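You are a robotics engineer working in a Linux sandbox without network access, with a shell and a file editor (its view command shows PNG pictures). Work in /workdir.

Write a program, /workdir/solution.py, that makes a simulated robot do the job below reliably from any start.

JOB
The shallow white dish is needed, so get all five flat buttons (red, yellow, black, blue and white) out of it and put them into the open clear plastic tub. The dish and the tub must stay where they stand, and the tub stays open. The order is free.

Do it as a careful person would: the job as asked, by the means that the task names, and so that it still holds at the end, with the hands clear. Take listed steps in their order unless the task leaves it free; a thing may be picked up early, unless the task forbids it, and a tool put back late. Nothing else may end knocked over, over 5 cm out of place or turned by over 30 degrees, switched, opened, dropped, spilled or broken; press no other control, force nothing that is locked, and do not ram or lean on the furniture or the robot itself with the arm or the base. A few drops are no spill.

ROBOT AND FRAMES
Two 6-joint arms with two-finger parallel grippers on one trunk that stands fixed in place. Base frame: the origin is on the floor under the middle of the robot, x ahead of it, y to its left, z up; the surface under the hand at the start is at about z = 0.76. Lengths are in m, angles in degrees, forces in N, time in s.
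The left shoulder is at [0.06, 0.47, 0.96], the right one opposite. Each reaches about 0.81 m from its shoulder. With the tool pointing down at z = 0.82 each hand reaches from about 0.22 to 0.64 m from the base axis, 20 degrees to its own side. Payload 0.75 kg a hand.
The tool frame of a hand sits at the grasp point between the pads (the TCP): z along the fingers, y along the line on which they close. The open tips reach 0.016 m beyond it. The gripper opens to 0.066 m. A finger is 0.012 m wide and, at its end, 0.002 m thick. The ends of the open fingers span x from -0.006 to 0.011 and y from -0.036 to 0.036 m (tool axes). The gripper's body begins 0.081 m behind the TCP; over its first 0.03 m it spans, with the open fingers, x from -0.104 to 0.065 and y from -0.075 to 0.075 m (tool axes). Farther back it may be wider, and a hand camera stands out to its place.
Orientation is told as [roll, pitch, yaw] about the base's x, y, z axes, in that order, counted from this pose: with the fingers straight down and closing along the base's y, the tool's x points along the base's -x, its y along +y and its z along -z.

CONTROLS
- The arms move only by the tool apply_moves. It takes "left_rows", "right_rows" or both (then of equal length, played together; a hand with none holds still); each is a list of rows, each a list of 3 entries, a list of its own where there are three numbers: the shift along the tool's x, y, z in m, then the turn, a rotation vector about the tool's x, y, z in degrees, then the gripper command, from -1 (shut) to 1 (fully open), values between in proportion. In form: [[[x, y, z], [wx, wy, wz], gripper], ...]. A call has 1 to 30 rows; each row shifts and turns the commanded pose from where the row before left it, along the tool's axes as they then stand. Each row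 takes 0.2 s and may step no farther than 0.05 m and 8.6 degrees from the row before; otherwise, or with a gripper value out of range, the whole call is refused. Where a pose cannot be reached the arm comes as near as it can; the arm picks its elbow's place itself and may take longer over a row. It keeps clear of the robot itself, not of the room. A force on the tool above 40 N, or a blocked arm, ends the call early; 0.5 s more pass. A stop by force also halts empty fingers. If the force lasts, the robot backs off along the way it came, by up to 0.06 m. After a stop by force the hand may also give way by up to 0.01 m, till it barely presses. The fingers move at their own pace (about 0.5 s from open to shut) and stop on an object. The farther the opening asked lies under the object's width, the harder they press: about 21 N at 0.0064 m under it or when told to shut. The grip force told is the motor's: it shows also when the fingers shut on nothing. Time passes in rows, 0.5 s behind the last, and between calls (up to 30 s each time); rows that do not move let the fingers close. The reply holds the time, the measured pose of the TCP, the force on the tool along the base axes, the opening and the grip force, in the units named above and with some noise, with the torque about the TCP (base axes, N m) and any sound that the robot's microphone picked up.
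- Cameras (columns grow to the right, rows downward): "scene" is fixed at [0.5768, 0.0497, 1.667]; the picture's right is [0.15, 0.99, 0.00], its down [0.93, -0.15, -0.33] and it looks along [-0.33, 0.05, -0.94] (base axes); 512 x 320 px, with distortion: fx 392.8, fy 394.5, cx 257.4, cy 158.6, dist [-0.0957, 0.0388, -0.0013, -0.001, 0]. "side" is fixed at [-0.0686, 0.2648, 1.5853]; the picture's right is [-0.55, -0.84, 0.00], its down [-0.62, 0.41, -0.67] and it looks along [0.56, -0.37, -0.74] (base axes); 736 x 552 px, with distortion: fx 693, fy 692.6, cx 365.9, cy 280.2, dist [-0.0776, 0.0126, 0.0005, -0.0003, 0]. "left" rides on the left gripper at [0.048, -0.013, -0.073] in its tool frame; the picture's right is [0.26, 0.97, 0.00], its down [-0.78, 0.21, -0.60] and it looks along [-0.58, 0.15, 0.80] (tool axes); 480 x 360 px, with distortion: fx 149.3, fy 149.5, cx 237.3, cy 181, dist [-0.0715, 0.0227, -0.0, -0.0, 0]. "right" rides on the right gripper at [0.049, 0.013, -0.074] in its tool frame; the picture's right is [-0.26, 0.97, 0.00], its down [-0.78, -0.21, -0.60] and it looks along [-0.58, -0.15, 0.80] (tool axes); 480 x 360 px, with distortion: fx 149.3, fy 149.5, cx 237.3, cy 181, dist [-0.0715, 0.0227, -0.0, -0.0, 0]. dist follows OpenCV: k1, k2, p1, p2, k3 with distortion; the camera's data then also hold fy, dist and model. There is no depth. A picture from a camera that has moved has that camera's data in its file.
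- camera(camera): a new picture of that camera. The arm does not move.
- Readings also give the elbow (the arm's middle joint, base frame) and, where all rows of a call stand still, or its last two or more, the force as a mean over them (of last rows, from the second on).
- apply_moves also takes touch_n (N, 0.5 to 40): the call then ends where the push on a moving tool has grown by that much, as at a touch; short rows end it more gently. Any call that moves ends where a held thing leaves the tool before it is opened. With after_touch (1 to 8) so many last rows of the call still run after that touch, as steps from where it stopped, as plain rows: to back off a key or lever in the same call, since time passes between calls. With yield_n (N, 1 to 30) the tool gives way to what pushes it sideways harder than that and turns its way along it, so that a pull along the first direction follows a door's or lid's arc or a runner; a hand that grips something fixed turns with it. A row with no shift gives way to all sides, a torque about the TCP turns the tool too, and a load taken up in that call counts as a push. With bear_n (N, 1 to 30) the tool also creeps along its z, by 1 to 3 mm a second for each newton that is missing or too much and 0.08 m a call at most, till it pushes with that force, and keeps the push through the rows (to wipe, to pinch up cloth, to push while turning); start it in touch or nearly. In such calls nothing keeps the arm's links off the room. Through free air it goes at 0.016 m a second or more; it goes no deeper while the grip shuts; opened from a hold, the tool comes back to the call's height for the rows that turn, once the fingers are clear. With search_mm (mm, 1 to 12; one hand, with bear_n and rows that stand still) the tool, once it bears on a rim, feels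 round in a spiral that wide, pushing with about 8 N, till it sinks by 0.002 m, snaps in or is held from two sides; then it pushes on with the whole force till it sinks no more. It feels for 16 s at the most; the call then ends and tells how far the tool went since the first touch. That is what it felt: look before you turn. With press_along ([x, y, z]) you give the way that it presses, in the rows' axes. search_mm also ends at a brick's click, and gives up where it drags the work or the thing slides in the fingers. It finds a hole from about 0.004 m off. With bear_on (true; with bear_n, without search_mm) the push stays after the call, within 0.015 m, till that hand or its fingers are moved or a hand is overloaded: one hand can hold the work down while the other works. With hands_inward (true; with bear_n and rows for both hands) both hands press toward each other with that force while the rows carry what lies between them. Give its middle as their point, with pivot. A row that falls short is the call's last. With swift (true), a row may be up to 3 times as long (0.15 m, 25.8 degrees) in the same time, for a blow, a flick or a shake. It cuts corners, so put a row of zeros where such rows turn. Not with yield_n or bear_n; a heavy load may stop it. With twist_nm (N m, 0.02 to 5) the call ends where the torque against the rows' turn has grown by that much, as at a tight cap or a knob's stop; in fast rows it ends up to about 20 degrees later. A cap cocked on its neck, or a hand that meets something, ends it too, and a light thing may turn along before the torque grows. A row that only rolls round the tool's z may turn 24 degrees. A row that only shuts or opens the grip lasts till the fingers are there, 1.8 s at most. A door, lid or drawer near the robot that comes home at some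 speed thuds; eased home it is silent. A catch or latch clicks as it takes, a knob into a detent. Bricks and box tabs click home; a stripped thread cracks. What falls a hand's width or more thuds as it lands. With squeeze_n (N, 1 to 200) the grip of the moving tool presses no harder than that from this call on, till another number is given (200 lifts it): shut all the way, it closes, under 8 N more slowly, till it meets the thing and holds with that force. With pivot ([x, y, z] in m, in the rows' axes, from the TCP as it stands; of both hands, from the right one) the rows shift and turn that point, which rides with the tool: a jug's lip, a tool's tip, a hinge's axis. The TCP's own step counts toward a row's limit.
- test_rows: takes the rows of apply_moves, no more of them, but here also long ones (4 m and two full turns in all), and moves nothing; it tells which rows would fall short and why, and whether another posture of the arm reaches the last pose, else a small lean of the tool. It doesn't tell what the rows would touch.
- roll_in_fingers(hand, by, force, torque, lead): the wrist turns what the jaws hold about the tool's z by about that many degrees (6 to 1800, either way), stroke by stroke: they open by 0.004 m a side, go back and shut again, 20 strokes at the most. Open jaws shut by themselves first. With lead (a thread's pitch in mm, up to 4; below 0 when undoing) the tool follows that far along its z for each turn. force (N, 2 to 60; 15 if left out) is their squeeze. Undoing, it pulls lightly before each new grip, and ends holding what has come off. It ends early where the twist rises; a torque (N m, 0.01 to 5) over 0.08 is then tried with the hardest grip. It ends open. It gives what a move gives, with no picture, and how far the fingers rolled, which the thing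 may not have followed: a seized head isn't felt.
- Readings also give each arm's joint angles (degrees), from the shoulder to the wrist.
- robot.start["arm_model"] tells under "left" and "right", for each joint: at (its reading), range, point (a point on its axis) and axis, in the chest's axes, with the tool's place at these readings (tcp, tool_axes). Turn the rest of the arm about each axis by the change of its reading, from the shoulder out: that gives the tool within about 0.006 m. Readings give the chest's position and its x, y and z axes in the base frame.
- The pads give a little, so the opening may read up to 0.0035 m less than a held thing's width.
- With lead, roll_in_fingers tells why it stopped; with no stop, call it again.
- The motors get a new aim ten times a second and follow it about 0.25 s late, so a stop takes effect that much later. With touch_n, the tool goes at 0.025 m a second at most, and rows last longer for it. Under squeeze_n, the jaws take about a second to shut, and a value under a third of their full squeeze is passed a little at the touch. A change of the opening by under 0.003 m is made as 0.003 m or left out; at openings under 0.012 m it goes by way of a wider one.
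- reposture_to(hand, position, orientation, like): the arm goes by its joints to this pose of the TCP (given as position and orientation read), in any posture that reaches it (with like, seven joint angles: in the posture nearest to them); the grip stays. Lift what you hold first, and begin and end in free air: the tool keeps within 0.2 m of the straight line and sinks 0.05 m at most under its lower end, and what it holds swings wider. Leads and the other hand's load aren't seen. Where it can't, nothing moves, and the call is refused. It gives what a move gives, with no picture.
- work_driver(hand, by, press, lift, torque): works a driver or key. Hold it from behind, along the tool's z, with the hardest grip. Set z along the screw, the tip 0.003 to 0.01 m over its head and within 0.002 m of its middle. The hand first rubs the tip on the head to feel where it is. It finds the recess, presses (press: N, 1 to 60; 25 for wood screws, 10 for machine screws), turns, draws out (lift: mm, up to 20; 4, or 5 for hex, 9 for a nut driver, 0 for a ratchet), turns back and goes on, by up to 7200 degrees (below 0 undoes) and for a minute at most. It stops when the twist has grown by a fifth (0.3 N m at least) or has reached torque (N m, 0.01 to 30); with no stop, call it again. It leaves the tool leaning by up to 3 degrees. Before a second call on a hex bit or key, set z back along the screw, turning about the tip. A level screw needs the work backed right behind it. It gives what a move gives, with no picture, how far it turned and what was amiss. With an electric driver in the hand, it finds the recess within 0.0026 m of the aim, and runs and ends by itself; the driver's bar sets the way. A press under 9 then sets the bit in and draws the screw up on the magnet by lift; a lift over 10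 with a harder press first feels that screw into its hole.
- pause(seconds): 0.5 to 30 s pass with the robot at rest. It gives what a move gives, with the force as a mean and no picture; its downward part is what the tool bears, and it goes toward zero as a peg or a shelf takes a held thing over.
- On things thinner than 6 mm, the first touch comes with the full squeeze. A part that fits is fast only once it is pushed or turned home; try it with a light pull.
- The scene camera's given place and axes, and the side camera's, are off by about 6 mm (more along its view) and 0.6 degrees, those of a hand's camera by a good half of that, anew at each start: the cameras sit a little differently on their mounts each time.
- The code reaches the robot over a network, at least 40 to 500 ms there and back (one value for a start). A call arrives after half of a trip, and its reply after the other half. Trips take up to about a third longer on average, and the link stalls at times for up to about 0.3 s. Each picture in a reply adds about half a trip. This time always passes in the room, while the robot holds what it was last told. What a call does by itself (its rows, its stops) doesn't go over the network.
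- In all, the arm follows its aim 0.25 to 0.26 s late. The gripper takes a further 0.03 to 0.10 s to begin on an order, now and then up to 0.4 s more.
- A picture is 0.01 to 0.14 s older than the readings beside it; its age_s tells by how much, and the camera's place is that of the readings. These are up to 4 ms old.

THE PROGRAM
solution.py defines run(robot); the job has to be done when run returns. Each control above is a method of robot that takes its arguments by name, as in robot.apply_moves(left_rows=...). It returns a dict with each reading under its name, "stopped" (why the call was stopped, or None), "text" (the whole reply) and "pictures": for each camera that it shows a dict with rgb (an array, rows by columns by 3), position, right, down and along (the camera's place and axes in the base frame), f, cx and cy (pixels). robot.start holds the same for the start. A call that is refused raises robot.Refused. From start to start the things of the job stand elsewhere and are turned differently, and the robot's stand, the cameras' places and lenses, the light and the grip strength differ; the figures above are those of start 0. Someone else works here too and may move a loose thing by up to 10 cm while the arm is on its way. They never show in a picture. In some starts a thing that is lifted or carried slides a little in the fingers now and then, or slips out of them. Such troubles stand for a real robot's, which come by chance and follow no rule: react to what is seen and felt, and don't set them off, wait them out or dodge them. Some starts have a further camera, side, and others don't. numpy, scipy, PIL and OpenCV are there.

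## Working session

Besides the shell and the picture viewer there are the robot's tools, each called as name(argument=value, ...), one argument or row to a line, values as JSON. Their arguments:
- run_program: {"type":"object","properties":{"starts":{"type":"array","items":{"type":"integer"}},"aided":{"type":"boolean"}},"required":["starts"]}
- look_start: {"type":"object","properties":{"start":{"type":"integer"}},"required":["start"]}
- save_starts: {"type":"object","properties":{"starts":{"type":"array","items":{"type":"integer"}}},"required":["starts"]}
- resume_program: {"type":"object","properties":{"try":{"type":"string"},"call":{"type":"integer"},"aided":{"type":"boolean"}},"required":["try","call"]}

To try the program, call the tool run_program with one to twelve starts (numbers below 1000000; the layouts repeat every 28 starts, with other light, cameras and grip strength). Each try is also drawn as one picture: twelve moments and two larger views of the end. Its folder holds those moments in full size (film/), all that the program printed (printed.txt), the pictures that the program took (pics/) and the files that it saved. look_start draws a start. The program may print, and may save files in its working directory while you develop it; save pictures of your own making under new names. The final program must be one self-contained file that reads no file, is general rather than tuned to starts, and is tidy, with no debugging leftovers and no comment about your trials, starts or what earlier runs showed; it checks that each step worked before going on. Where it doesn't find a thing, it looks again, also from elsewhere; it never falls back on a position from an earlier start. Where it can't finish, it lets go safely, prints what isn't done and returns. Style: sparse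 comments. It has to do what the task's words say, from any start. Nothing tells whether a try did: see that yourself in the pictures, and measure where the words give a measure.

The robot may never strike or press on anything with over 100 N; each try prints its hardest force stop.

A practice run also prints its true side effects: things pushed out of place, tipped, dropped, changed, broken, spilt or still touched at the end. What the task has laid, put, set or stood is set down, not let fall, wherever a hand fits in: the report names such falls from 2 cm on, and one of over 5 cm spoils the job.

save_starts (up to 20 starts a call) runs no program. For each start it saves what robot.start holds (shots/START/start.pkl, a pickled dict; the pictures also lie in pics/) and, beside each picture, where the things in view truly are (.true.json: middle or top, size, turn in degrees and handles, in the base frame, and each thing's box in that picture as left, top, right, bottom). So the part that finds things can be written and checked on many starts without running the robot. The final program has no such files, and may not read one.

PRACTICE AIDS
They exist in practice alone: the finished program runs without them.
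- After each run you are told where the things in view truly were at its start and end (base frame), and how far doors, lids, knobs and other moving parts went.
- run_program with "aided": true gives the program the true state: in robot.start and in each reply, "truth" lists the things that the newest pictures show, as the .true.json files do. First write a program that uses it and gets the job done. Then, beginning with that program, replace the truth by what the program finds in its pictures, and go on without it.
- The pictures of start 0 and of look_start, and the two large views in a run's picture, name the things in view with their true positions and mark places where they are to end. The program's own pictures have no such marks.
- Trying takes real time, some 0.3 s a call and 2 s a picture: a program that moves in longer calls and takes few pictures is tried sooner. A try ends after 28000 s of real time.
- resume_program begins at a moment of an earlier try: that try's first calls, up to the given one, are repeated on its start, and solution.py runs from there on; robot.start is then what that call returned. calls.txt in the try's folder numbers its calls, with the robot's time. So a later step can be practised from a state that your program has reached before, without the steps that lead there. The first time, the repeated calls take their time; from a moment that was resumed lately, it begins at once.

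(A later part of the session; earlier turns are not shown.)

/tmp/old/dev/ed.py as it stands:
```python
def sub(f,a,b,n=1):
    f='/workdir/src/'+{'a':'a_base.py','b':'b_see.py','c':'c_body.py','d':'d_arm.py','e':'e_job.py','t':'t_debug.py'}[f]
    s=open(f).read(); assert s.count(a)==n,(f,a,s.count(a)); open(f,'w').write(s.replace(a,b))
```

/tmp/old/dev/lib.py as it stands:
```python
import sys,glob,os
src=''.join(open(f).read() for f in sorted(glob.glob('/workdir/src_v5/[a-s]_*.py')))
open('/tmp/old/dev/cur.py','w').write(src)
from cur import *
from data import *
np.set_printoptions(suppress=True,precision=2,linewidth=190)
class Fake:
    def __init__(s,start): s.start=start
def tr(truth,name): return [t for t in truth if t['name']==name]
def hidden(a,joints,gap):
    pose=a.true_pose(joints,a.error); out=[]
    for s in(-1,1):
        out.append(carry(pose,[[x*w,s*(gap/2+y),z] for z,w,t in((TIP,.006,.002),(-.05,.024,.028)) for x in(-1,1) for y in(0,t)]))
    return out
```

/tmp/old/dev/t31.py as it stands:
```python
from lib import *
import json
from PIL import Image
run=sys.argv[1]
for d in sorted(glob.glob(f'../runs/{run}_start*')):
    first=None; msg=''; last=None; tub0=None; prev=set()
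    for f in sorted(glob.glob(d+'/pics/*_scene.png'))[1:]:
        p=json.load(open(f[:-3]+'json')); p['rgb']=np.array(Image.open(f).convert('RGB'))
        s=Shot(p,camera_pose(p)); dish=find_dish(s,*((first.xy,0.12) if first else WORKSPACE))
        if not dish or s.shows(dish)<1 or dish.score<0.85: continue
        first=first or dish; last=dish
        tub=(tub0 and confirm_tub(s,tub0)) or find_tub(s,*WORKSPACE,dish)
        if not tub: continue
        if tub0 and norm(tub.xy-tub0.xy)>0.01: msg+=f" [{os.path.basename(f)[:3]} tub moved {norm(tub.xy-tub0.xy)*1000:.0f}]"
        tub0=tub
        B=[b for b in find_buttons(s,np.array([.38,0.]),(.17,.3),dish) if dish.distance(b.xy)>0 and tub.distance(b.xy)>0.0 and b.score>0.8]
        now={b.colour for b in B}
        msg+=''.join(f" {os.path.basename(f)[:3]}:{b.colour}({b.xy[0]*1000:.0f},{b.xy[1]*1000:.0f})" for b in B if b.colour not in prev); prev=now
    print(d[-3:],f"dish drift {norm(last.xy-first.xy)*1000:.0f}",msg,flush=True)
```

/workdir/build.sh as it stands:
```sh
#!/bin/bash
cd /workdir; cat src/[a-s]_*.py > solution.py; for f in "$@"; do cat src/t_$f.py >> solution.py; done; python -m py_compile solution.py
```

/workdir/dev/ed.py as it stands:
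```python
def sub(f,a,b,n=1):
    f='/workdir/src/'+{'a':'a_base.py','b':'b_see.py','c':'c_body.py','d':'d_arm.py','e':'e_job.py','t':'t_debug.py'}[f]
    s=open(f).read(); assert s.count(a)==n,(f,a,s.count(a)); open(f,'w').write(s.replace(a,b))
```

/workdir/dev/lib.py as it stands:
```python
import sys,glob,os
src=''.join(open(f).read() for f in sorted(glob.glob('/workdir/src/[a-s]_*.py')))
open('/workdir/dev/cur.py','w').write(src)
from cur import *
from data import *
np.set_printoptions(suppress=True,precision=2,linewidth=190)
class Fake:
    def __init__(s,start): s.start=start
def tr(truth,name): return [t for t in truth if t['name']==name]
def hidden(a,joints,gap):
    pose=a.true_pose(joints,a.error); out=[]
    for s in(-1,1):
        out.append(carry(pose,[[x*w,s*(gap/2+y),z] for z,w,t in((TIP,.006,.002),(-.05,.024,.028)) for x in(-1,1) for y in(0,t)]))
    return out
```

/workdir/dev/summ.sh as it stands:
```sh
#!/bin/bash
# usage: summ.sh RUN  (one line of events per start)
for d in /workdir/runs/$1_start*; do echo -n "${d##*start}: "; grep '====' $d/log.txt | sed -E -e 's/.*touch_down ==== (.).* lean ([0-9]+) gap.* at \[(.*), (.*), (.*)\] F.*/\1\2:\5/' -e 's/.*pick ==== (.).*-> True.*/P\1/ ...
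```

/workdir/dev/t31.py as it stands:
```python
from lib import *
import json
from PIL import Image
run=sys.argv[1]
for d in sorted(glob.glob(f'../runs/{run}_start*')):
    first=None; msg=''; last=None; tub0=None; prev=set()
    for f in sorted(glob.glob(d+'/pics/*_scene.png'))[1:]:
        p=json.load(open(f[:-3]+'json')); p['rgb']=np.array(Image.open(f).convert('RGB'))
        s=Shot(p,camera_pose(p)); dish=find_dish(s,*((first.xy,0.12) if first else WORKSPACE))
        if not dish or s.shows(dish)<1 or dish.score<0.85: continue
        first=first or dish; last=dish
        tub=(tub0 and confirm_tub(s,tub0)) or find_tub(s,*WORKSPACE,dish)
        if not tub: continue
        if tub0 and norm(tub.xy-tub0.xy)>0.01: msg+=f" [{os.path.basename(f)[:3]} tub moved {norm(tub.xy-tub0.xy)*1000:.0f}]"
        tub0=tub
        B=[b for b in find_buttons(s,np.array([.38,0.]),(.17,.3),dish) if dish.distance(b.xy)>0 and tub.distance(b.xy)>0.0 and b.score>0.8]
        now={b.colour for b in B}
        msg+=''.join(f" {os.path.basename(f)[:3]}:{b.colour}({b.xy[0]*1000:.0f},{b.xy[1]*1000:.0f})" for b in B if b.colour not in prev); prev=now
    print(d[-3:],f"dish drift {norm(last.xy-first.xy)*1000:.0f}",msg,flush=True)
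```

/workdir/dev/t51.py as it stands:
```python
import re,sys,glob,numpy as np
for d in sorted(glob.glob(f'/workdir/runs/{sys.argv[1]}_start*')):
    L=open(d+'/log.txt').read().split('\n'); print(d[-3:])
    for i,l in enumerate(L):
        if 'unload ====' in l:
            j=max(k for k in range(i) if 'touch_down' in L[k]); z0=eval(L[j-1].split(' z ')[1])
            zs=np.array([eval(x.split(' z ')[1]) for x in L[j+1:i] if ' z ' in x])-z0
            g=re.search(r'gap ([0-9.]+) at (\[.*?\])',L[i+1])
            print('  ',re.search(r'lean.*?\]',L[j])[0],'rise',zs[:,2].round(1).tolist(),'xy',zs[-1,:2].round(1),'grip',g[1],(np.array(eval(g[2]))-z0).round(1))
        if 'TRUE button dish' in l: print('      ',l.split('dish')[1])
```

run_program(
  starts=[228,229,235,232,162,86,9,230],
  aided=true,
)

```text
start 228: the program ran to its end; ended at 252 s after 186 calls; force stops 0; side effects: none; picture: runs/055_start228/film.png
truly, at the start (base frame, m): button middle [0.43, 0.127, 0.766], turned -90.0 degrees; plastic tub middle [0.406, -0.053, 0.818], turned 52.0 degrees; button middle [0.408, 0.143, 0.766], turned -90.0 degrees; button middle [0.452, 0.143, 0.766], turned -90.0 degrees; button middle [0.416, 0.169, 0.766], turned -90.0 degrees; button middle [0.444, 0.169, 0.766], turned -90.0 degrees; button dish middle [0.43, 0.15, 0.772], turned -90.0 degrees; threaded needle middle [0.541, -0.003, 0.76], turned -9.0 degrees
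truly, at the end (base frame, m): button middle [0.406, -0.067, 0.766], turned -95.0 degrees; plastic tub middle [0.406, -0.054, 0.818], turned 52.0 degrees; button middle [0.43, -0.056, 0.769], turned -29.0 degrees; button middle [0.425, -0.035, 0.768], turned -7.0 degrees; button middle [0.404, -0.043, 0.766], turned 68.0 degrees; button middle [0.428, -0.054, 0.766], turned 2.0 degrees; button dish middle [0.43, 0.148, 0.772], turned -89.0 degrees; wrist strap middle [0.576, -0.33, 0.762]; charging cable plug middle [0.625, -0.348, 0.763], turned -54.0 degrees; power bank middle [0.661, -0.415, 0.772], turned -101.0 degrees
All buttons are in the tub.

start 229: the program ran to its end; ended at 288 s after 157 calls; force stops 0; side effects: none; picture: runs/055_start229/film.png
truly, at the start (base frame, m): button middle [0.38, -0.023, 0.766], turned -90.0 degrees; plastic tub middle [0.355, -0.17, 0.818], turned 117.0 degrees; button middle [0.358, -0.007, 0.766], turned -90.0 degrees; button middle [0.402, -0.007, 0.766], turned -90.0 degrees; button middle [0.366, 0.019, 0.766], turned -90.0 degrees; button middle [0.394, 0.019, 0.766], turned -90.0 degrees; button dish middle [0.38, 0.0, 0.772], turned -90.0 degrees; sewing thread middle [0.535, -0.318, 0.76]
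truly, at the end (base frame, m): button middle [0.386, -0.147, 0.77], turned -151.0 degrees; plastic tub middle [0.355, -0.17, 0.818], turned 117.0 degrees; button middle [0.37, -0.164, 0.766], turned -178.0 degrees; button middle [0.376, -0.151, 0.771], turned -65.0 degrees; button middle [0.365, -0.166, 0.769], turned -30.0 degrees; button middle [0.363, -0.167, 0.773], turned -137.0 degrees; wrist strap middle [0.526, -0.48, 0.762]; sewing thread middle [0.535, -0.318, 0.76]; charging cable plug middle [0.575, -0.498, 0.763], turned -54.0 degrees; handwritten list middle [0.644, 0.427, 0.76], its own corners [[0.517, 0.441, 0.76], [0.588, 0.312, 0.76], [0.772, 0.412, 0.76], [0.701, 0.542, 0.76]], 100% lying open; power bank middle [0.611, -0.565, 0.772], turned -101.0 degrees
All buttons are in the tub.

start 235: the program ran to its end; ended at 366 s after 207 calls; force stops 0; side effects: none; picture: runs/055_start235/film.png
truly, at the start (base frame, m): button middle [0.38, 0.077, 0.766], turned -90.0 degrees; plastic tub middle [0.397, -0.061, 0.818], turned -178.0 degrees; button middle [0.358, 0.093, 0.766], turned -90.0 degrees; button middle [0.402, 0.093, 0.766], turned -90.0 degrees; button middle [0.366, 0.119, 0.766], turned -90.0 degrees; button middle [0.394, 0.119, 0.766], turned -90.0 degrees; button dish middle [0.38, 0.1, 0.772], turned -90.0 degrees; sewing thread middle [0.535, -0.218, 0.76]
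truly, at the end (base frame, m): button middle [0.379, -0.077, 0.773], turned 19.0 degrees; plastic tub middle [0.398, -0.063, 0.818], turned -178.0 degrees; button middle [0.384, -0.074, 0.769], turned 93.0 degrees; button middle [0.425, -0.072, 0.768], turned 121.0 degrees; button middle [0.386, -0.075, 0.766], turned 57.0 degrees; button middle [0.406, -0.08, 0.768], turned -128.0 degrees; wrist strap middle [0.526, -0.38, 0.762]; charging cable plug middle [0.575, -0.398, 0.763], turned -54.0 degrees; sewing thread middle [0.535, -0.218, 0.76]; button dish middle [0.391, 0.092, 0.772], turned -88.0 degrees; power bank middle [0.611, -0.465, 0.772], turned -101.0 degrees; handwritten list middle [0.644, 0.527, 0.76], its own corners [[0.517, 0.541, 0.76], [0.588, 0.412, 0.76], [0.772, 0.512, 0.76], [0.701, 0.642, 0.76]], 100% lying open
Move cut short: stopped in row 6 (left hand): the held thing left the tool.
All buttons are in the tub.

start 232: the program ran to its end; ended at 255 s after 173 calls; force stops 0; side effects: none; picture: runs/055_start232/film.png
truly, at the start (base frame, m): button middle [0.38, -0.023, 0.766], turned -90.0 degrees; plastic tub middle [0.414, -0.219, 0.818], turned -81.0 degrees; button middle [0.358, -0.007, 0.766], turned -90.0 degrees; button middle [0.402, -0.007, 0.766], turned -90.0 degrees; button middle [0.366, 0.019, 0.766], turned -90.0 degrees; button middle [0.394, 0.019, 0.766], turned -90.0 degrees; button dish middle [0.38, 0.0, 0.772], turned -90.0 degrees; threaded needle middle [0.49, -0.153, 0.76], turned -9.0 degrees; sewing thread middle [0.535, -0.318, 0.76]; pair of shorts middle [0.617, -0.096, 0.766], its own corners [[0.539, 0.037, 0.761], [0.525, 0.041, 0.761], [0.555, -0.321, 0.762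], [0.505, -0.198, 0.762]], 56% lying open
truly, at the end (base frame, m): button middle [0.438, -0.217, 0.769], turned -157.0 degrees; plastic tub middle [0.414, -0.219, 0.818], turned -81.0 degrees; button middle [0.412, -0.217, 0.768], turned -68.0 degrees; button middle [0.431, -0.217, 0.777], turned -64.0 degrees; button middle [0.432, -0.217, 0.766], turned -119.0 degrees; button middle [0.427, -0.22, 0.773], turned -154.0 degrees; wrist strap middle [0.526, -0.48, 0.762]; sewing thread middle [0.535, -0.318, 0.76]; charging cable plug middle [0.575, -0.498, 0.763], turned -54.0 degrees; threaded needle middle [0.49, -0.153, 0.76], turned -9.0 degrees; power bank middle [0.611, -0.565, 0.772], turned -101.0 degrees; handwritten list middle [0.644, 0.427, 0.76], its own corners [[0.517, 0.441, 0.76], [0.588, 0.312, 0.76], [0.772, 0.412, 0.76], [0.701, 0.542, 0.76]], 100% lying open
All buttons are in the tub.

start 162: the program ran to its end; ended at 674 s after 345 calls; force stops 0; side effects: none; picture: runs/055_start162/film.png
truly, at the start (base frame, m): button middle [0.38, 0.127, 0.766], turned -90.0 degrees; plastic tub middle [0.356, -0.131, 0.818], turned 60.0 degrees; button middle [0.358, 0.143, 0.766], turned -90.0 degrees; button middle [0.402, 0.143, 0.766], turned -90.0 degrees; button middle [0.366, 0.169, 0.766], turned -90.0 degrees; button middle [0.394, 0.169, 0.766], turned -90.0 degrees; button dish middle [0.38, 0.15, 0.772], turned -90.0 degrees; threaded needle middle [0.491, -0.003, 0.76], turned -9.0 degrees; sewing thread middle [0.535, -0.168, 0.76]
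truly, at the end (base frame, m): button middle [0.37, -0.135, 0.773], turned 26.0 degrees; plastic tub middle [0.356, -0.13, 0.818], turned 61.0 degrees; button middle [0.371, -0.134, 0.769], turned -85.0 degrees; button middle [0.371, -0.132, 0.78], turned -79.0 degrees; button middle [0.367, -0.135, 0.766], turned -130.0 degrees; button middle [0.37, -0.134, 0.777], turned 18.0 degrees; wrist strap middle [0.526, -0.33, 0.762]; button dish middle [0.383, 0.149, 0.772], turned -89.0 degrees; charging cable plug middle [0.575, -0.348, 0.763], turned -54.0 degrees; power bank middle [0.611, -0.415, 0.772], turned -101.0 degrees; sewing thread middle [0.535, -0.168, 0.76]
All buttons are in the tub.

start 86: the program ran to its end; ended at 514 s after 355 calls; force stops 0; side effects: none; picture: runs/055_start86/film.png
truly, at the start (base frame, m): button middle [0.38, 0.077, 0.766], turned -90.0 degrees; plastic tub middle [0.368, -0.209, 0.818], turned 32.0 degrees; button middle [0.358, 0.093, 0.766], turned -90.0 degrees; button middle [0.402, 0.093, 0.766], turned -90.0 degrees; button middle [0.366, 0.119, 0.766], turned -90.0 degrees; button middle [0.394, 0.119, 0.766], turned -90.0 degrees; button dish middle [0.38, 0.1, 0.772], turned -90.0 degrees; sewing thread middle [0.535, -0.218, 0.76]
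truly, at the end (base frame, m): button middle [0.363, -0.194, 0.78], turned -19.0 degrees; plastic tub middle [0.369, -0.208, 0.818], turned 33.0 degrees; button middle [0.361, -0.196, 0.769], turned -96.0 degrees; button middle [0.359, -0.196, 0.777], turned -105.0 degrees; button middle [0.359, -0.197, 0.766], turned -50.0 degrees; button middle [0.366, -0.192, 0.773], turned -6.0 degrees; wrist strap middle [0.526, -0.38, 0.762]; charging cable plug middle [0.575, -0.398, 0.763], turned -54.0 degrees; button dish middle [0.378, 0.101, 0.772], turned -91.0 degrees; sewing thread middle [0.535, -0.218, 0.76]; power bank middle [0.611, -0.465, 0.772], turned -101.0 degrees
All buttons are in the tub.

start 9: the program ran to its end; ended at 594 s after 352 calls; force stops 0; side effects: none; picture: runs/055_start9/film.png
truly, at the start (base frame, m): button middle [0.43, 0.027, 0.766], turned -90.0 degrees; plastic tub middle [0.442, -0.102, 0.818], turned -52.0 degrees; button middle [0.408, 0.043, 0.766], turned -90.0 degrees; button middle [0.452, 0.043, 0.766], turned -90.0 degrees; button middle [0.416, 0.069, 0.766], turned -90.0 degrees; button middle [0.444, 0.069, 0.766], turned -90.0 degrees; button dish middle [0.43, 0.05, 0.772], turned -90.0 degrees
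truly, at the end (base frame, m): button middle [0.453, -0.092, 0.78], turned 56.0 degrees; plastic tub middle [0.442, -0.101, 0.818], turned -52.0 degrees; button middle [0.454, -0.09, 0.769], turned 173.0 degrees; button middle [0.452, -0.091, 0.773], turned 40.0 degrees; button middle [0.452, -0.093, 0.766], turned 90.0 degrees; button middle [0.457, -0.089, 0.777], turned 132.0 degrees; wrist strap middle [0.576, -0.43, 0.762]; sewing thread middle [0.585, -0.268, 0.76]; charging cable plug middle [0.625, -0.448, 0.763], turned -54.0 degrees; button dish middle [0.434, 0.047, 0.772], turned -91.0 degrees
Move cut short: stopped in row 28 (left hand): the held thing left the tool.
All buttons are in the tub.

start 230: the program ran to its end; ended at 602 s after 349 calls; force stops 0; side effects: none; picture: runs/055_start230/film.png
truly, at the start (base frame, m): button middle [0.38, 0.077, 0.766], turned -90.0 degrees; plastic tub middle [0.39, -0.133, 0.818], turned 7.0 degrees; button middle [0.358, 0.093, 0.766], turned -90.0 degrees; button middle [0.402, 0.093, 0.766], turned -90.0 degrees; button middle [0.366, 0.119, 0.766], turned -90.0 degrees; button middle [0.394, 0.119, 0.766], turned -90.0 degrees; button dish middle [0.38, 0.1, 0.772], turned -90.0 degrees; threaded needle middle [0.491, -0.053, 0.76], turned -9.0 degrees; sewing thread middle [0.535, -0.218, 0.76]
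truly, at the end (base frame, m): button middle [0.392, -0.116, 0.78], turned -61.0 degrees; plastic tub middle [0.39, -0.133, 0.818], turned 7.0 degrees; button middle [0.391, -0.121, 0.769], turned -125.0 degrees; button middle [0.392, -0.119, 0.777], turned -130.0 degrees; button middle [0.393, -0.122, 0.766], turned 176.0 degrees; button middle [0.393, -0.122, 0.773], turned -48.0 degrees; wrist strap middle [0.526, -0.38, 0.762]; charging cable plug middle [0.575, -0.398, 0.763], turned -54.0 degrees; button dish middle [0.38, 0.098, 0.772], turned -90.0 degrees; sewing thread middle [0.535, -0.218, 0.76]; power bank middle [0.611, -0.465, 0.772], turned -101.0 degrees
Move cut short: stopped in row 5 (left hand): the held thing left the tool.
All buttons are in the tub.
```

```bash
cd /workdir/dev; ./summ.sh 055 | sed -E 's/\[[0-9]+ c[0-9]+\] unload ==== at \[[^]]*\] F \[[^]]*\]/u/g'; python t31.py 055 | cut -c1-18; python t51.py 055 | sed -E 's/lean ([0-9]+) gap ([0-9]+) at \[[^]]*\]/\1 \2/; s/xy \[[^]]*\] //; s/, /,/g' | grep -v 772.0 | cut -c1-110
```

```text
162: tub(356,-131) dish(380,150) search cl T0:-0.6 u Pl T0:1.2 S cr T0:-5.3 Pr D T0:-0.3 u Pl T0:1.3 S T0:0.1 Pr D T0:0.0 u Pl T0:1.2 dish(382,148) S T0:-0.1 Pr D T0:-0.4 u Pl T0:1.3 S T0:0.0 Pr D T0:-0.1 u Pl T0:1.1 S T0:-0.1 Pr D 
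228: tub(406,-53) dish(430,150) search DISMISS-white NOCAL search cl T0:2.5 u Pl D T0:0.4 u Pl D T0:0.1 u Pl dish(429,148) D T5:0.2 u Pl D T0:0.2 u Pl D 
229: tub(355,-170) dish(380,0) search cr T0:2.8 u Pr D T0:0.5 u Pr D T10:0.0 u Pr D T0:-0.1 u Pr dish(381,2) D T10:0.2 u Pr dish(383,3) D 
230: tub(390,-133) dish(380,100) search cl T0:-0.0 u Pl T0:-0.7 S cr T0:5.5 Pr D T0:-0.1 u Pl SLIP F0:30.3 S T0:0.1 Pr D T0:0.0 u Pl T0:-0.6 S T0:-0.1 Pr D T0:0.1 u Pl T0:-0.5 dish(380,97) S T0:0.0 Pr D T0:-0.2 u Pl T0:-0.5 S T0:0.0 Pr D 
232: tub(414,-219) dish(380,0) search cr T5:-5.6 u Pr D T0:-0.1 u Pr dish(381,4) D T0:0.1 u Pr D T10:-0.1 u Pr D T0:0.0 u HELD Pr dish(381,7) D 
235: tub(397,-61) dish(380,100) search cl T0:-0.1 u Pl dish(384,94) D DISMISS-white MISSl-white search DISMISS-white NOCAL search T0:0.1 u Pl dish(385,92) D T15:0.5 u Pl D T20:-0.5 u Pl SLIP D search T0:-0.1 u Pl dish(389,90) tub(398,-63) D T20:0.2 u Pl dish(391,92) D 
86: tub(368,-209) dish(380,100) search cl T0:0.4 u Pl T0:-1.2 S cr T0:-1.0 Pr D T0:0.1 u Pl T0:-1.1 S T0:-0.1 Pr D T0:0.1 u Pl T0:-0.9 S T0:-0.2 Pr D T0:-0.2 u Pl T0:-1.2 S T0:-0.1 Pr D T0:-0.2 u Pl T0:-1.0 dish(378,101) S T0:-0.0 Pr D 
9: tub(442,-102) dish(430,50) search cl T0:5.5 u Pl T0:1.6 S cr T0:-0.5 Pr D DISMISS-white MISSl-white search T10:0.7 u Pl T0:0.6 S T0:0.2 Pr D T5:0.5 u Pl T0:0.3 dish(433,48) S DISMISS-black MISSr-black search T0:0.1 Pr D T0:0.4 u Pl T0:-0.2 S T0:-0.1 Pr D T20:0.1 u Pl SLIP S search T0:-0.0 Pr D 
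162 dish drift 3  
228 dish drift 2  
229 dish drift 4 
230 dish drift 3  
232 dish drift 7 
235 dish drift 14 
t86 dish drift 2  
rt9 dish drift 5  
162
   0 34 rise [0.1,0.2,0.2,0.1,0.3,0.3] grip 20.7 [0.  0.2 0.3]
   0 25 rise [0.1,0.3,0.3] grip 20.7 [0.9 0.9 0.2]
   0 25 rise [0.1,0.2,0.5,0.5] grip 20.4 [ 0.1 -1.2  0.4]
   0 25 rise [0.1,0.1,0.2,0.2,0.3,0.4] grip 20.7 [-0.1 -0.7  0.3]
   0 25 rise [0.1,0.2,0.1,0.2,0.2,0.3,0.3] grip 20.7 [-0.4  0.2  0.2]
228
   0 34 rise [0.0,0.1,0.1,0.1,0.2,0.4,0.4] grip 20.3 [-0.6  0.1  0.3]
   0 24 rise [0.0,0.0,0.0,0.1,0.1,0.1,0.2,0.4,0.5] grip 20.4 [-0.1 -1.7  0.7]
   0 24 rise [0.0,0.1,0.1,0.1,0.2,0.2,0.2,0.3,0.1] grip 20.3 [-0.1 -0.5  0.1]
   5 24 rise [0.0,0.0,0.1,-0.1,0.0,0.1,0.1,0.5,0.5] grip 20.3 [-0.4 -0.4  0.6]
   0 24 rise [0.0,0.1,0.1,0.2,0.0,0.0,0.0,0.2,0.3,0.3] grip 20.4 [0.4 0.  0.5]
229
   0 34 rise [0.5,0.4] grip 20.5 [0.4 0.1 0.2]
   0 24 rise [0.2,0.2,0.2,0.0,0.4,0.3] grip 20.5 [ 0.4 -0.1  0.2]
   10 24 rise [0.2,0.2,0.3,0.4] grip 20.3 [-0.6  0.3  0.4]
   0 24 rise [0.1,0.2,0.4,-0.1] grip 20.5 [ 0.9  0.3 -0.1]
   10 25 rise [0.1,0.2,0.3,-0.1] grip 20.3 [-0.7  0.2  0. ]
230
   0 34 rise [0.1,0.2,0.6,0.6] grip 20.6 [-0.4  0.3  0.6]
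   0 25 rise [0.1,0.2,0.3,0.5] grip 20.6 [-0.8  0.1  0.3]
   0 24 rise [0.1,0.4,0.3] grip 20.6 [-0.4 -0.5  0.2]
   0 25 rise [0.0,0.1,0.2,0.4,0.3] grip 20.4 [-0.5 -0.4  0.3]
   0 24 rise [0.1,0.2,0.7,0.3] grip 20.8 [-0.4  0.1  0.3]
232
   5 34 rise [0.0,0.1,0.3,0.3] grip 20.3 [0.  0.1 0.3]
   0 25 rise [0.1,0.2,0.1,0.1,0.1,0.2,0.3,0.1] grip 20.3 [-0.4 -0.1  0.1]
   0 24 rise [0.0,0.1,0.2,0.0,0.1,0.2,-0.1,0.0,0.2,0.4,-0.1] grip 20.5 [ 0.6 -0.7  0.2]
   10 24 rise [0.1,0.1,0.1,0.2,0.2,0.2,0.2,0.3,0.1] grip 20.3 [-0.5 -0.5  0.3]
   0 25 rise [3.1,1.5] grip 20.3 [-0.2  0.3  0.1]
235
   0 34 rise [0.2,0.2,0.3,0.2] grip 20.5 [-0.1 -0.1  0.1]
   0 25 rise [0.1,0.1,0.2,0.2,0.1,0.2,0.3,0.3] grip 20.8 [-0.2  0.1  0.3]
   15 25 rise [-0.2,-0.2,-0.2,-0.3,-0.2,-0.1,0.0,0.9,0.9] grip 20.5 [ 0.7 -0.7  1.3]
   20 24 rise [0.1,0.2,0.3,0.3] grip 20.5 [ 0.4 -0.2  0.2]
   0 25 rise [0.1,0.5,0.3] grip 20.5 [ 0.4 -0.2  0.4]
   20 25 rise [0.2,0.2,0.3,0.3] grip 20.5 [0.1 0.4 0.1]
t86
   0 30 rise [0.1,0.2,0.4,0.3] grip 20.4 [ 0.4 -1.7  0.4]
   0 24 rise [-0.1,-0.1,-0.1,-0.1,0.1,0.1,0.2,0.0,0.1,0.3,0.1] grip 20.4 [0.5 0.3 0.4]
   0 24 rise [0.1,0.3,0.2] grip 20.4 [-0.2  0.8  0.1]
   0 24 rise [0.1,0.2,0.3,0.2] grip 20.6 [0.7 0.3 0.1]
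   0 24 rise [0.0,0.1,0.2,0.2,0.7,0.4] grip 20.4 [-0.5  0.5  0.4]
rt9
   0 33 rise [0.1,0.2,0.2,0.2,0.2,0.4,0.4] grip 20.3 [ 0.3 -0.4  0.5]
   10 24 rise [0.0,0.2,0.6,0.3] grip 20.3 [ 0.2 -0.6  0.5]
   5 24 rise [0.1,0.0,0.0,0.0,0.2,0.2,0.3,0.1] grip 20.5 [ 1.2 -0.7  0.3]
   0 24 rise [0.1,0.2,0.4,0.2] grip 20.5 [-0.9 -0.3  0.3]
   20 24 rise [0.1,0.2,0.3,0.5] grip 20.5 [-1.3 -1.   0.4]
```

```bash
cd /workdir/dev; python - <<'E'
from ed import sub
sub('d','height + 0.00025','height + 0.00035')
E
cd ..; ./build.sh; cp solution.py dev/final_d.py; cp -r src src_v9; diff dev/final_c.py solution.py; awk 'length>120' solution.py | wc -l; python -m pyflakes solution.py 2>&1 | head
```

```text
478c478
<         self.matches, self.touches, self.anchor = [], [], None
---
>         self.matches, self.touches, self.early_touches, self.anchor = [], [], 0, None
645c645
<         doubt = 0.003 if self.touches else 0.007
---
>         doubt = (0.003 if self.touches else 0.007) * 1.15 ** self.early_touches
665c665,666
<                     return heights[-1] < doubt
---
>                     self.early_touches = 0 if heights[-1] < doubt else self.early_touches + 1
>                     return not self.early_touches
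667a669,681
>     def unload(self):
>         """Let the shoulder take the load off the fingertips, but leave them at the ground."""
>         height, pressing = self.position[2], self.aim
>         upward = FRICTION * (SAG > 0) * np.sign(self.chain(self.joints)[1][2])
>         for share in np.arange(0.8, 2.6, 0.1):
>             if not self.play([pressing + share * upward]):
>                 return
>             if self.position[2] > height + 0.00035:
>                 break
>         self.play([self.aim - 0.4 * upward])
>         if self.position[2] > height + 0.001:
>             self.play([pressing] * 2)
> 
705,706c719,720
<             apart = [(self.locate(a, error) - self.locate(b, error)) / 0.0007 for a, b in self.matches]
<             above = [(carry(self.true_pose(joints, error), tips(gap))[:, 2].min() - z) / 0.001
---
>             apart = np.ravel([self.locate(a, error) - self.locate(b, error) for a, b in self.matches]) / 0.0007
>             above = [(carry(self.true_pose(joints, error), tips(gap))[:, 2].min() - z) / 0.0008
708c722
<             seen, mount = np.r_[np.ravel(apart), above], self.true_mount(error)
---
>             mount = self.true_mount(error)
710c724
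<             return np.r_[np.sign(seen) * np.sqrt(4 * np.log1p(seen ** 2 / 4)), aside, weighed]
---
>             return np.r_[np.sign(apart) * np.sqrt(4 * np.log1p(apart ** 2 / 4)), above, aside, weighed]
965a980,981
>         if self.in_dish(arm.load.xy):
>             arm.unload()
0
python3.13: No module named pyflakes
```

run_program(
  starts=[236,237,238,239,240,241,242,243,244,245,246,247],
)

```text
start 236: the program ran to its end; ended at 321 s after 191 calls; force stops 0; side effects: none; picture: runs/056_start236/film.png
truly, at the start (base frame, m): button middle [0.38, 0.077, 0.766], turned -90.0 degrees; plastic tub middle [0.325, -0.09, 0.818], turned 141.0 degrees; button middle [0.358, 0.093, 0.766], turned -90.0 degrees; button middle [0.402, 0.093, 0.766], turned -90.0 degrees; button middle [0.366, 0.119, 0.766], turned -90.0 degrees; button middle [0.394, 0.119, 0.766], turned -90.0 degrees; button dish middle [0.38, 0.1, 0.772], turned -90.0 degrees; sewing thread middle [0.535, -0.218, 0.76]; pair of shorts middle [0.617, 0.004, 0.766], its own corners [[0.539, 0.137, 0.761], [0.525, 0.141, 0.761], [0.555, -0.221, 0.762], [0.505, -0.098, 0.762]], 56% lying open
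truly, at the end (base frame, m): button middle [0.319, -0.111, 0.769], turned -26.0 degrees; plastic tub middle [0.325, -0.09, 0.818], turned 141.0 degrees; button middle [0.321, -0.089, 0.769], turned 64.0 degrees; button middle [0.319, -0.081, 0.777], turned 33.0 degrees; button middle [0.32, -0.089, 0.766], turned 12.0 degrees; button middle [0.32, -0.088, 0.773], turned 154.0 degrees; wrist strap middle [0.526, -0.38, 0.762]; charging cable plug middle [0.575, -0.398, 0.763], turned -54.0 degrees; sewing thread middle [0.535, -0.218, 0.76]; button dish middle [0.382, 0.096, 0.772], turned -90.0 degrees; power bank middle [0.611, -0.465, 0.772], turned -101.0 degrees
All buttons are in the tub.

start 237: the program ran to its end; ended at 276 s after 172 calls; force stops 0; side effects: none; picture: runs/056_start237/film.png
truly, at the start (base frame, m): button middle [0.43, 0.127, 0.766], turned -90.0 degrees; plastic tub middle [0.306, -0.101, 0.818], turned -71.0 degrees; button middle [0.408, 0.143, 0.766], turned -90.0 degrees; button middle [0.452, 0.143, 0.766], turned -90.0 degrees; button middle [0.416, 0.169, 0.766], turned -90.0 degrees; button middle [0.444, 0.169, 0.766], turned -90.0 degrees; button dish middle [0.43, 0.15, 0.772], turned -90.0 degrees; threaded needle middle [0.541, -0.003, 0.76], turned -9.0 degrees; sewing thread middle [0.585, -0.168, 0.76]
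truly, at the end (base frame, m): button middle [0.313, -0.106, 0.771], turned -44.0 degrees; plastic tub middle [0.306, -0.101, 0.818], turned -71.0 degrees; button middle [0.304, -0.087, 0.769], turned -152.0 degrees; button middle [0.302, -0.092, 0.775], turned -140.0 degrees; button middle [0.309, -0.114, 0.766], turned -88.0 degrees; button middle [0.306, -0.09, 0.766], turned -130.0 degrees; wrist strap middle [0.576, -0.33, 0.762]; button dish middle [0.433, 0.145, 0.772], turned -90.0 degrees; charging cable plug middle [0.625, -0.348, 0.763], turned -54.0 degrees; power bank middle [0.661, -0.415, 0.772], turned -101.0 degrees
All buttons are in the tub.

start 238: the program ran to its end; ended at 574 s after 359 calls; force stops 0; side effects: none; picture: runs/056_start238/film.png
truly, at the start (base frame, m): button middle [0.43, 0.127, 0.766], turned -90.0 degrees; plastic tub middle [0.416, -0.081, 0.818], turned 164.0 degrees; button middle [0.408, 0.143, 0.766], turned -90.0 degrees; button middle [0.452, 0.143, 0.766], turned -90.0 degrees; button middle [0.416, 0.169, 0.766], turned -90.0 degrees; button middle [0.444, 0.169, 0.766], turned -90.0 degrees; button dish middle [0.43, 0.15, 0.772], turned -90.0 degrees; sewing thread middle [0.585, -0.168, 0.76]
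truly, at the end (base frame, m): button middle [0.42, -0.074, 0.776], turned -53.0 degrees; plastic tub middle [0.416, -0.081, 0.818], turned 164.0 degrees; button middle [0.417, -0.064, 0.769], turned -143.0 degrees; button middle [0.415, -0.066, 0.78], turned -130.0 degrees; button middle [0.417, -0.063, 0.766], turned 156.0 degrees; button middle [0.417, -0.072, 0.773], turned -51.0 degrees; button dish middle [0.43, 0.149, 0.772], turned -90.0 degrees; wrist strap middle [0.576, -0.33, 0.762]; charging cable plug middle [0.625, -0.348, 0.763], turned -54.0 degrees; power bank middle [0.661, -0.415, 0.772], turned -101.0 degrees
Move cut short: stopped in row 9 (left hand): the held thing left the tool.
Move cut short: stopped in row 11 (right hand): the held thing left the tool.
All buttons are in the tub.

start 239: the program ran to its end; ended at 299 s after 188 calls; force stops 0; side effects: none; picture: runs/056_start239/film.png
truly, at the start (base frame, m): button middle [0.38, 0.077, 0.766], turned -90.0 degrees; plastic tub middle [0.345, -0.096, 0.818], turned -120.0 degrees; button middle [0.358, 0.093, 0.766], turned -90.0 degrees; button middle [0.402, 0.093, 0.766], turned -90.0 degrees; button middle [0.366, 0.119, 0.766], turned -90.0 degrees; button middle [0.394, 0.119, 0.766], turned -90.0 degrees; button dish middle [0.38, 0.1, 0.772], turned -90.0 degrees; threaded needle middle [0.491, -0.053, 0.76], turned -9.0 degrees; sewing thread middle [0.535, -0.218, 0.76]; pair of shorts middle [0.617, 0.004, 0.766], its own corners [[0.539, 0.137, 0.761], [0.525, 0.141, 0.761], [0.555, -0.221, 0.762], [0.505, -0.098, 0.762]], 56% lying open
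truly, at the end (base frame, m): button middle [0.363, -0.089, 0.768], turned -96.0 degrees; plastic tub middle [0.345, -0.096, 0.818], turned -120.0 degrees; button middle [0.366, -0.114, 0.766], turned 118.0 degrees; button middle [0.365, -0.093, 0.771], turned -1.0 degrees; button middle [0.333, -0.097, 0.766], turned 22.0 degrees; button middle [0.352, -0.078, 0.766], turned -47.0 degrees; wrist strap middle [0.526, -0.38, 0.762]; charging cable plug middle [0.575, -0.398, 0.763], turned -54.0 degrees; button dish middle [0.383, 0.098, 0.772], turned -90.0 degrees; sewing thread middle [0.535, -0.218, 0.76]; power bank middle [0.611, -0.465, 0.772], turned -101.0 degrees
All buttons are in the tub.

start 240: the program ran to its end; ended at 477 s after 308 calls; force stops 0; side effects: none; picture: runs/056_start240/film.png
truly, at the start (base frame, m): button middle [0.38, 0.077, 0.766], turned -90.0 degrees; plastic tub middle [0.366, -0.107, 0.818], turned 92.0 degrees; button middle [0.358, 0.093, 0.766], turned -90.0 degrees; button middle [0.402, 0.093, 0.766], turned -90.0 degrees; button middle [0.366, 0.119, 0.766], turned -90.0 degrees; button middle [0.394, 0.119, 0.766], turned -90.0 degrees; button dish middle [0.38, 0.1, 0.772], turned -90.0 degrees; threaded needle middle [0.491, -0.053, 0.76], turned -9.0 degrees; sewing thread middle [0.535, -0.218, 0.76]
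truly, at the end (base frame, m): button middle [0.379, -0.022, 0.769], turned 177.0 degrees; plastic tub middle [0.392, -0.02, 0.818], turned 90.0 degrees; button middle [0.357, -0.016, 0.766], turned 0.0 degrees; button middle [0.38, -0.021, 0.766], turned -155.0 degrees; button middle [0.404, -0.021, 0.766], turned -22.0 degrees; button middle [0.377, -0.02, 0.773], turned 91.0 degrees; wrist strap middle [0.526, -0.38, 0.762]; charging cable plug middle [0.575, -0.398, 0.763], turned -54.0 degrees; button dish middle [0.384, 0.098, 0.772], turned -88.0 degrees; sewing thread middle [0.535, -0.218, 0.76]; power bank middle [0.611, -0.465, 0.772], turned -101.0 degrees
All buttons are in the tub.

start 241: the program ran to its end; ended at 559 s after 421 calls; force stops 0; side effects: none; picture: runs/056_start241/film.png
truly, at the start (base frame, m): button middle [0.43, 0.127, 0.766], turned -90.0 degrees; plastic tub middle [0.399, -0.139, 0.818], turned 64.0 degrees; button middle [0.408, 0.143, 0.766], turned -90.0 degrees; button middle [0.452, 0.143, 0.766], turned -90.0 degrees; button middle [0.416, 0.169, 0.766], turned -90.0 degrees; button middle [0.444, 0.169, 0.766], turned -90.0 degrees; button dish middle [0.43, 0.15, 0.772], turned -90.0 degrees; threaded needle middle [0.541, -0.003, 0.76], turned -9.0 degrees
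truly, at the end (base frame, m): button middle [0.411, -0.145, 0.773], turned -146.0 degrees; plastic tub middle [0.399, -0.139, 0.818], turned 64.0 degrees; button middle [0.417, -0.158, 0.766], turned -71.0 degrees; button middle [0.405, -0.146, 0.777], turned -131.0 degrees; button middle [0.407, -0.133, 0.766], turned 99.0 degrees; button middle [0.41, -0.142, 0.769], turned -180.0 degrees; button dish middle [0.434, 0.148, 0.772], turned -90.0 degrees; wrist strap middle [0.576, -0.33, 0.762]; charging cable plug middle [0.625, -0.348, 0.763], turned -54.0 degrees; power bank middle [0.661, -0.415, 0.772], turned -101.0 degrees
Move cut short: stopped in row 9 (right hand): the held thing left the tool.
Move cut short: stopped in row 15 (right hand): the held thing left the tool.
All buttons are in the tub.

start 242: the program ran to its end; ended at 312 s after 178 calls; force stops 0; side effects: none; picture: runs/056_start242/film.png
truly, at the start (base frame, m): button middle [0.38, -0.023, 0.766], turned -90.0 degrees; plastic tub middle [0.351, -0.237, 0.818], turned -81.0 degrees; button middle [0.358, -0.007, 0.766], turned -90.0 degrees; button middle [0.402, -0.007, 0.766], turned -90.0 degrees; button middle [0.366, 0.019, 0.766], turned -90.0 degrees; button middle [0.394, 0.019, 0.766], turned -90.0 degrees; button dish middle [0.38, 0.0, 0.772], turned -90.0 degrees; threaded needle middle [0.49, -0.153, 0.76], turned -9.0 degrees
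truly, at the end (base frame, m): button middle [0.368, -0.235, 0.777], turned -150.0 degrees; plastic tub middle [0.352, -0.236, 0.818], turned -81.0 degrees; button middle [0.367, -0.235, 0.769], turned -72.0 degrees; button middle [0.366, -0.234, 0.78], turned -66.0 degrees; button middle [0.366, -0.235, 0.766], turned -119.0 degrees; button middle [0.365, -0.239, 0.773], turned -157.0 degrees; wrist strap middle [0.526, -0.48, 0.762]; sewing thread middle [0.535, -0.318, 0.76]; charging cable plug middle [0.575, -0.498, 0.763], turned -54.0 degrees; threaded needle middle [0.49, -0.153, 0.76], turned -9.0 degrees; power bank middle [0.611, -0.565, 0.772], turned -101.0 degrees; handwritten list middle [0.644, 0.427, 0.76], its own corners [[0.517, 0.441, 0.76], [0.588, 0.312, 0.76], [0.772, 0.412, 0.76], [0.701, 0.542, 0.76]], 100% lying open
All buttons are in the tub.

start 243: the program ran to its end; ended at 517 s after 362 calls; force stops 0; side effects: none; picture: runs/056_start243/film.png
truly, at the start (base frame, m): button middle [0.48, 0.177, 0.766], turned -90.0 degrees; plastic tub middle [0.454, -0.102, 0.818], turned -57.0 degrees; button middle [0.458, 0.193, 0.766], turned -90.0 degrees; button middle [0.502, 0.193, 0.766], turned -90.0 degrees; button middle [0.466, 0.219, 0.766], turned -90.0 degrees; button middle [0.494, 0.219, 0.766], turned -90.0 degrees; button dish middle [0.48, 0.2, 0.772], turned -90.0 degrees; threaded needle middle [0.591, 0.047, 0.76], turned -9.0 degrees
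truly, at the end (base frame, m): button middle [0.38, -0.113, 0.78], turned -95.0 degrees; plastic tub middle [0.375, -0.118, 0.818], turned -57.0 degrees; button middle [0.381, -0.11, 0.773], turned 174.0 degrees; button middle [0.385, -0.11, 0.777], turned -171.0 degrees; button middle [0.384, -0.11, 0.766], turned 47.0 degrees; button middle [0.383, -0.112, 0.769], turned -59.0 degrees; button dish middle [0.481, 0.199, 0.772], turned -90.0 degrees; wrist strap middle [0.626, -0.28, 0.762]
All buttons are in the tub.

start 244: the program ran to its end; ended at 284 s after 182 calls; force stops 0; side effects: none; picture: runs/056_start244/film.png
truly, at the start (base frame, m): button middle [0.43, 0.077, 0.766], turned -90.0 degrees; plastic tub middle [0.378, -0.061, 0.818], turned 165.0 degrees; button middle [0.408, 0.093, 0.766], turned -90.0 degrees; button middle [0.452, 0.093, 0.766], turned -90.0 degrees; button middle [0.416, 0.119, 0.766], turned -90.0 degrees; button middle [0.444, 0.119, 0.766], turned -90.0 degrees; button dish middle [0.43, 0.1, 0.772], turned -90.0 degrees
truly, at the end (base frame, m): button middle [0.379, -0.042, 0.766], turned -7.0 degrees; plastic tub middle [0.379, -0.064, 0.818], turned 165.0 degrees; button middle [0.382, -0.081, 0.766], turned -20.0 degrees; button middle [0.384, -0.073, 0.772], turned 66.0 degrees; button middle [0.369, -0.063, 0.766], turned 36.0 degrees; button middle [0.371, -0.062, 0.769], turned 170.0 degrees; wrist strap middle [0.576, -0.38, 0.762]; button dish middle [0.431, 0.098, 0.772], turned -90.0 degrees; charging cable plug middle [0.625, -0.398, 0.763], turned -54.0 degrees; sewing thread middle [0.585, -0.218, 0.76]; power bank middle [0.661, -0.465, 0.772], turned -101.0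 degrees
All buttons are in the tub.

start 245: the program ran to its end; ended at 268 s after 163 calls; force stops 0; side effects: none; picture: runs/056_start245/film.png
truly, at the start (base frame, m): button middle [0.43, 0.027, 0.766], turned -90.0 degrees; plastic tub middle [0.364, -0.105, 0.818], turned 152.0 degrees; button middle [0.408, 0.043, 0.766], turned -90.0 degrees; button middle [0.452, 0.043, 0.766], turned -90.0 degrees; button middle [0.416, 0.069, 0.766], turned -90.0 degrees; button middle [0.444, 0.069, 0.766], turned -90.0 degrees; button dish middle [0.43, 0.05, 0.772], turned -90.0 degrees; sewing thread middle [0.585, -0.268, 0.76]
truly, at the end (base frame, m): button middle [0.358, -0.112, 0.777], turned 104.0 degrees; plastic tub middle [0.364, -0.105, 0.818], turned 152.0 degrees; button middle [0.366, -0.14, 0.766], turned 89.0 degrees; button middle [0.357, -0.104, 0.773], turned 43.0 degrees; button middle [0.358, -0.116, 0.769], turned 135.0 degrees; button middle [0.355, -0.109, 0.766], turned 95.0 degrees; wrist strap middle [0.576, -0.43, 0.762]; sewing thread middle [0.585, -0.268, 0.76]; charging cable plug middle [0.625, -0.448, 0.763], turned -54.0 degrees; button dish middle [0.432, 0.055, 0.772], turned -90.0 degrees
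All buttons are in the tub.

start 246: the program ran to its end; ended at 518 s after 345 calls; force stops 0; side effects: none; picture: runs/056_start246/film.png
truly, at the start (base frame, m): button middle [0.38, 0.127, 0.766], turned -90.0 degrees; plastic tub middle [0.356, -0.131, 0.818], turned 60.0 degrees; button middle [0.358, 0.143, 0.766], turned -90.0 degrees; button middle [0.402, 0.143, 0.766], turned -90.0 degrees; button middle [0.366, 0.169, 0.766], turned -90.0 degrees; button middle [0.394, 0.169, 0.766], turned -90.0 degrees; button dish middle [0.38, 0.15, 0.772], turned -90.0 degrees; threaded needle middle [0.491, -0.003, 0.76], turned -9.0 degrees; sewing thread middle [0.535, -0.168, 0.76]; pair of shorts middle [0.617, 0.054, 0.766], its own corners [[0.539, 0.187, 0.761], [0.525, 0.191, 0.761], [0.555, -0.171, 0.762], [0.505, -0.048, 0.762]], 56% lying open
truly, at the end (base frame, m): button middle [0.364, -0.132, 0.769], turned 29.0 degrees; plastic tub middle [0.356, -0.13, 0.818], turned 60.0 degrees; button middle [0.367, -0.134, 0.766], turned -15.0 degrees; button middle [0.367, -0.132, 0.777], turned -56.0 degrees; button middle [0.371, -0.134, 0.773], turned -66.0 degrees; button middle [0.372, -0.137, 0.78], turned 24.0 degrees; wrist strap middle [0.526, -0.33, 0.762]; button dish middle [0.387, 0.153, 0.772], turned -90.0 degrees; charging cable plug middle [0.575, -0.348, 0.763], turned -54.0 degrees; power bank middle [0.611, -0.415, 0.772], turned -101.0 degrees; sewing thread middle [0.535, -0.168, 0.76]
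All buttons are in the tub.

start 247: the program ran to its end; ended at 612 s after 351 calls; force stops 0; side effects: none; picture: runs/056_start247/film.png
truly, at the start (base frame, m): button middle [0.38, 0.077, 0.766], turned -90.0 degrees; plastic tub middle [0.371, -0.105, 0.818], turned -119.0 degrees; button middle [0.358, 0.093, 0.766], turned -90.0 degrees; button middle [0.402, 0.093, 0.766], turned -90.0 degrees; button middle [0.366, 0.119, 0.766], turned -90.0 degrees; button middle [0.394, 0.119, 0.766], turned -90.0 degrees; button dish middle [0.38, 0.1, 0.772], turned -90.0 degrees; sewing thread middle [0.535, -0.218, 0.76]
truly, at the end (base frame, m): button middle [0.384, -0.113, 0.78], turned 166.0 degrees; plastic tub middle [0.371, -0.105, 0.818], turned -119.0 degrees; button middle [0.382, -0.108, 0.766], turned -38.0 degrees; button middle [0.38, -0.11, 0.777], turned -107.0 degrees; button middle [0.383, -0.11, 0.769], turned -74.0 degrees; button middle [0.382, -0.108, 0.773], turned -8.0 degrees; wrist strap middle [0.526, -0.38, 0.762]; charging cable plug middle [0.575, -0.398, 0.763], turned -54.0 degrees; button dish middle [0.384, 0.098, 0.772], turned -89.0 degrees; sewing thread middle [0.535, -0.218, 0.76]; power bank middle [0.611, -0.465, 0.772], turned -101.0 degrees
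All buttons are in the tub.
```

```bash
cd /workdir/dev; python t31.py 056; for s in 240 243; do ls ../runs/056_start$s/pics | grep png | head -24 | tr '\n' ' '; echo; done
```

```text
236 dish drift 4 
237 dish drift 6 
238 dish drift 1  005:white(219,194) 068:blue(304,45) 083:white(219,194) 150:red(303,48) 275:yellow(369,70) 276:white(219,194) 345:black(303,47) 370:black(383,-171)
239 dish drift 3 
240 dish drift 4  [082 tub moved 94] 090:blue(286,51)
241 dish drift 4  003:white(216,175) 061:black(298,20) 151:red(299,20) 286:yellow(297,20) 347:black(297,23)
242 dish drift 3 
243 dish drift 2  070:blue(345,23) [087 tub moved 81] 167:white(342,46) 238:red(345,47) 302:black(344,50) 372:yellow(343,45)
244 dish drift 2 
245 dish drift 5 
246 dish drift 8  157:white(242,9) 355:white(247,10)
247 dish drift 5  069:red(244,30) 161:blue(247,35) 229:white(246,29) 296:black(248,30) 362:yellow(241,31)
000_left.png 000_right.png 000_scene.png 000_side.png 004_scene.png 005_scene.png 008_left.png 010_left.png 013_left.png 015_left.png 018_scene.png 020_left.png 023_left.png 024_scene.png 026_left.png 061_left.png 064_scene.png 067_right.png 069_right.png 072_right.png 074_right.png 077_right.png 079_right.png 082_scene.png 
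000_left.png 000_right.png 000_scene.png 000_side.png 003_scene.png 004_scene.png 007_left.png 009_left.png 012_left.png 014_left.png 017_scene.png 019_left.png 022_left.png 023_scene.png 025_left.png 067_left.png 070_scene.png 073_right.png 075_right.png 078_right.png 080_right.png 082_right.png 085_right.png 087_scene.png 
```

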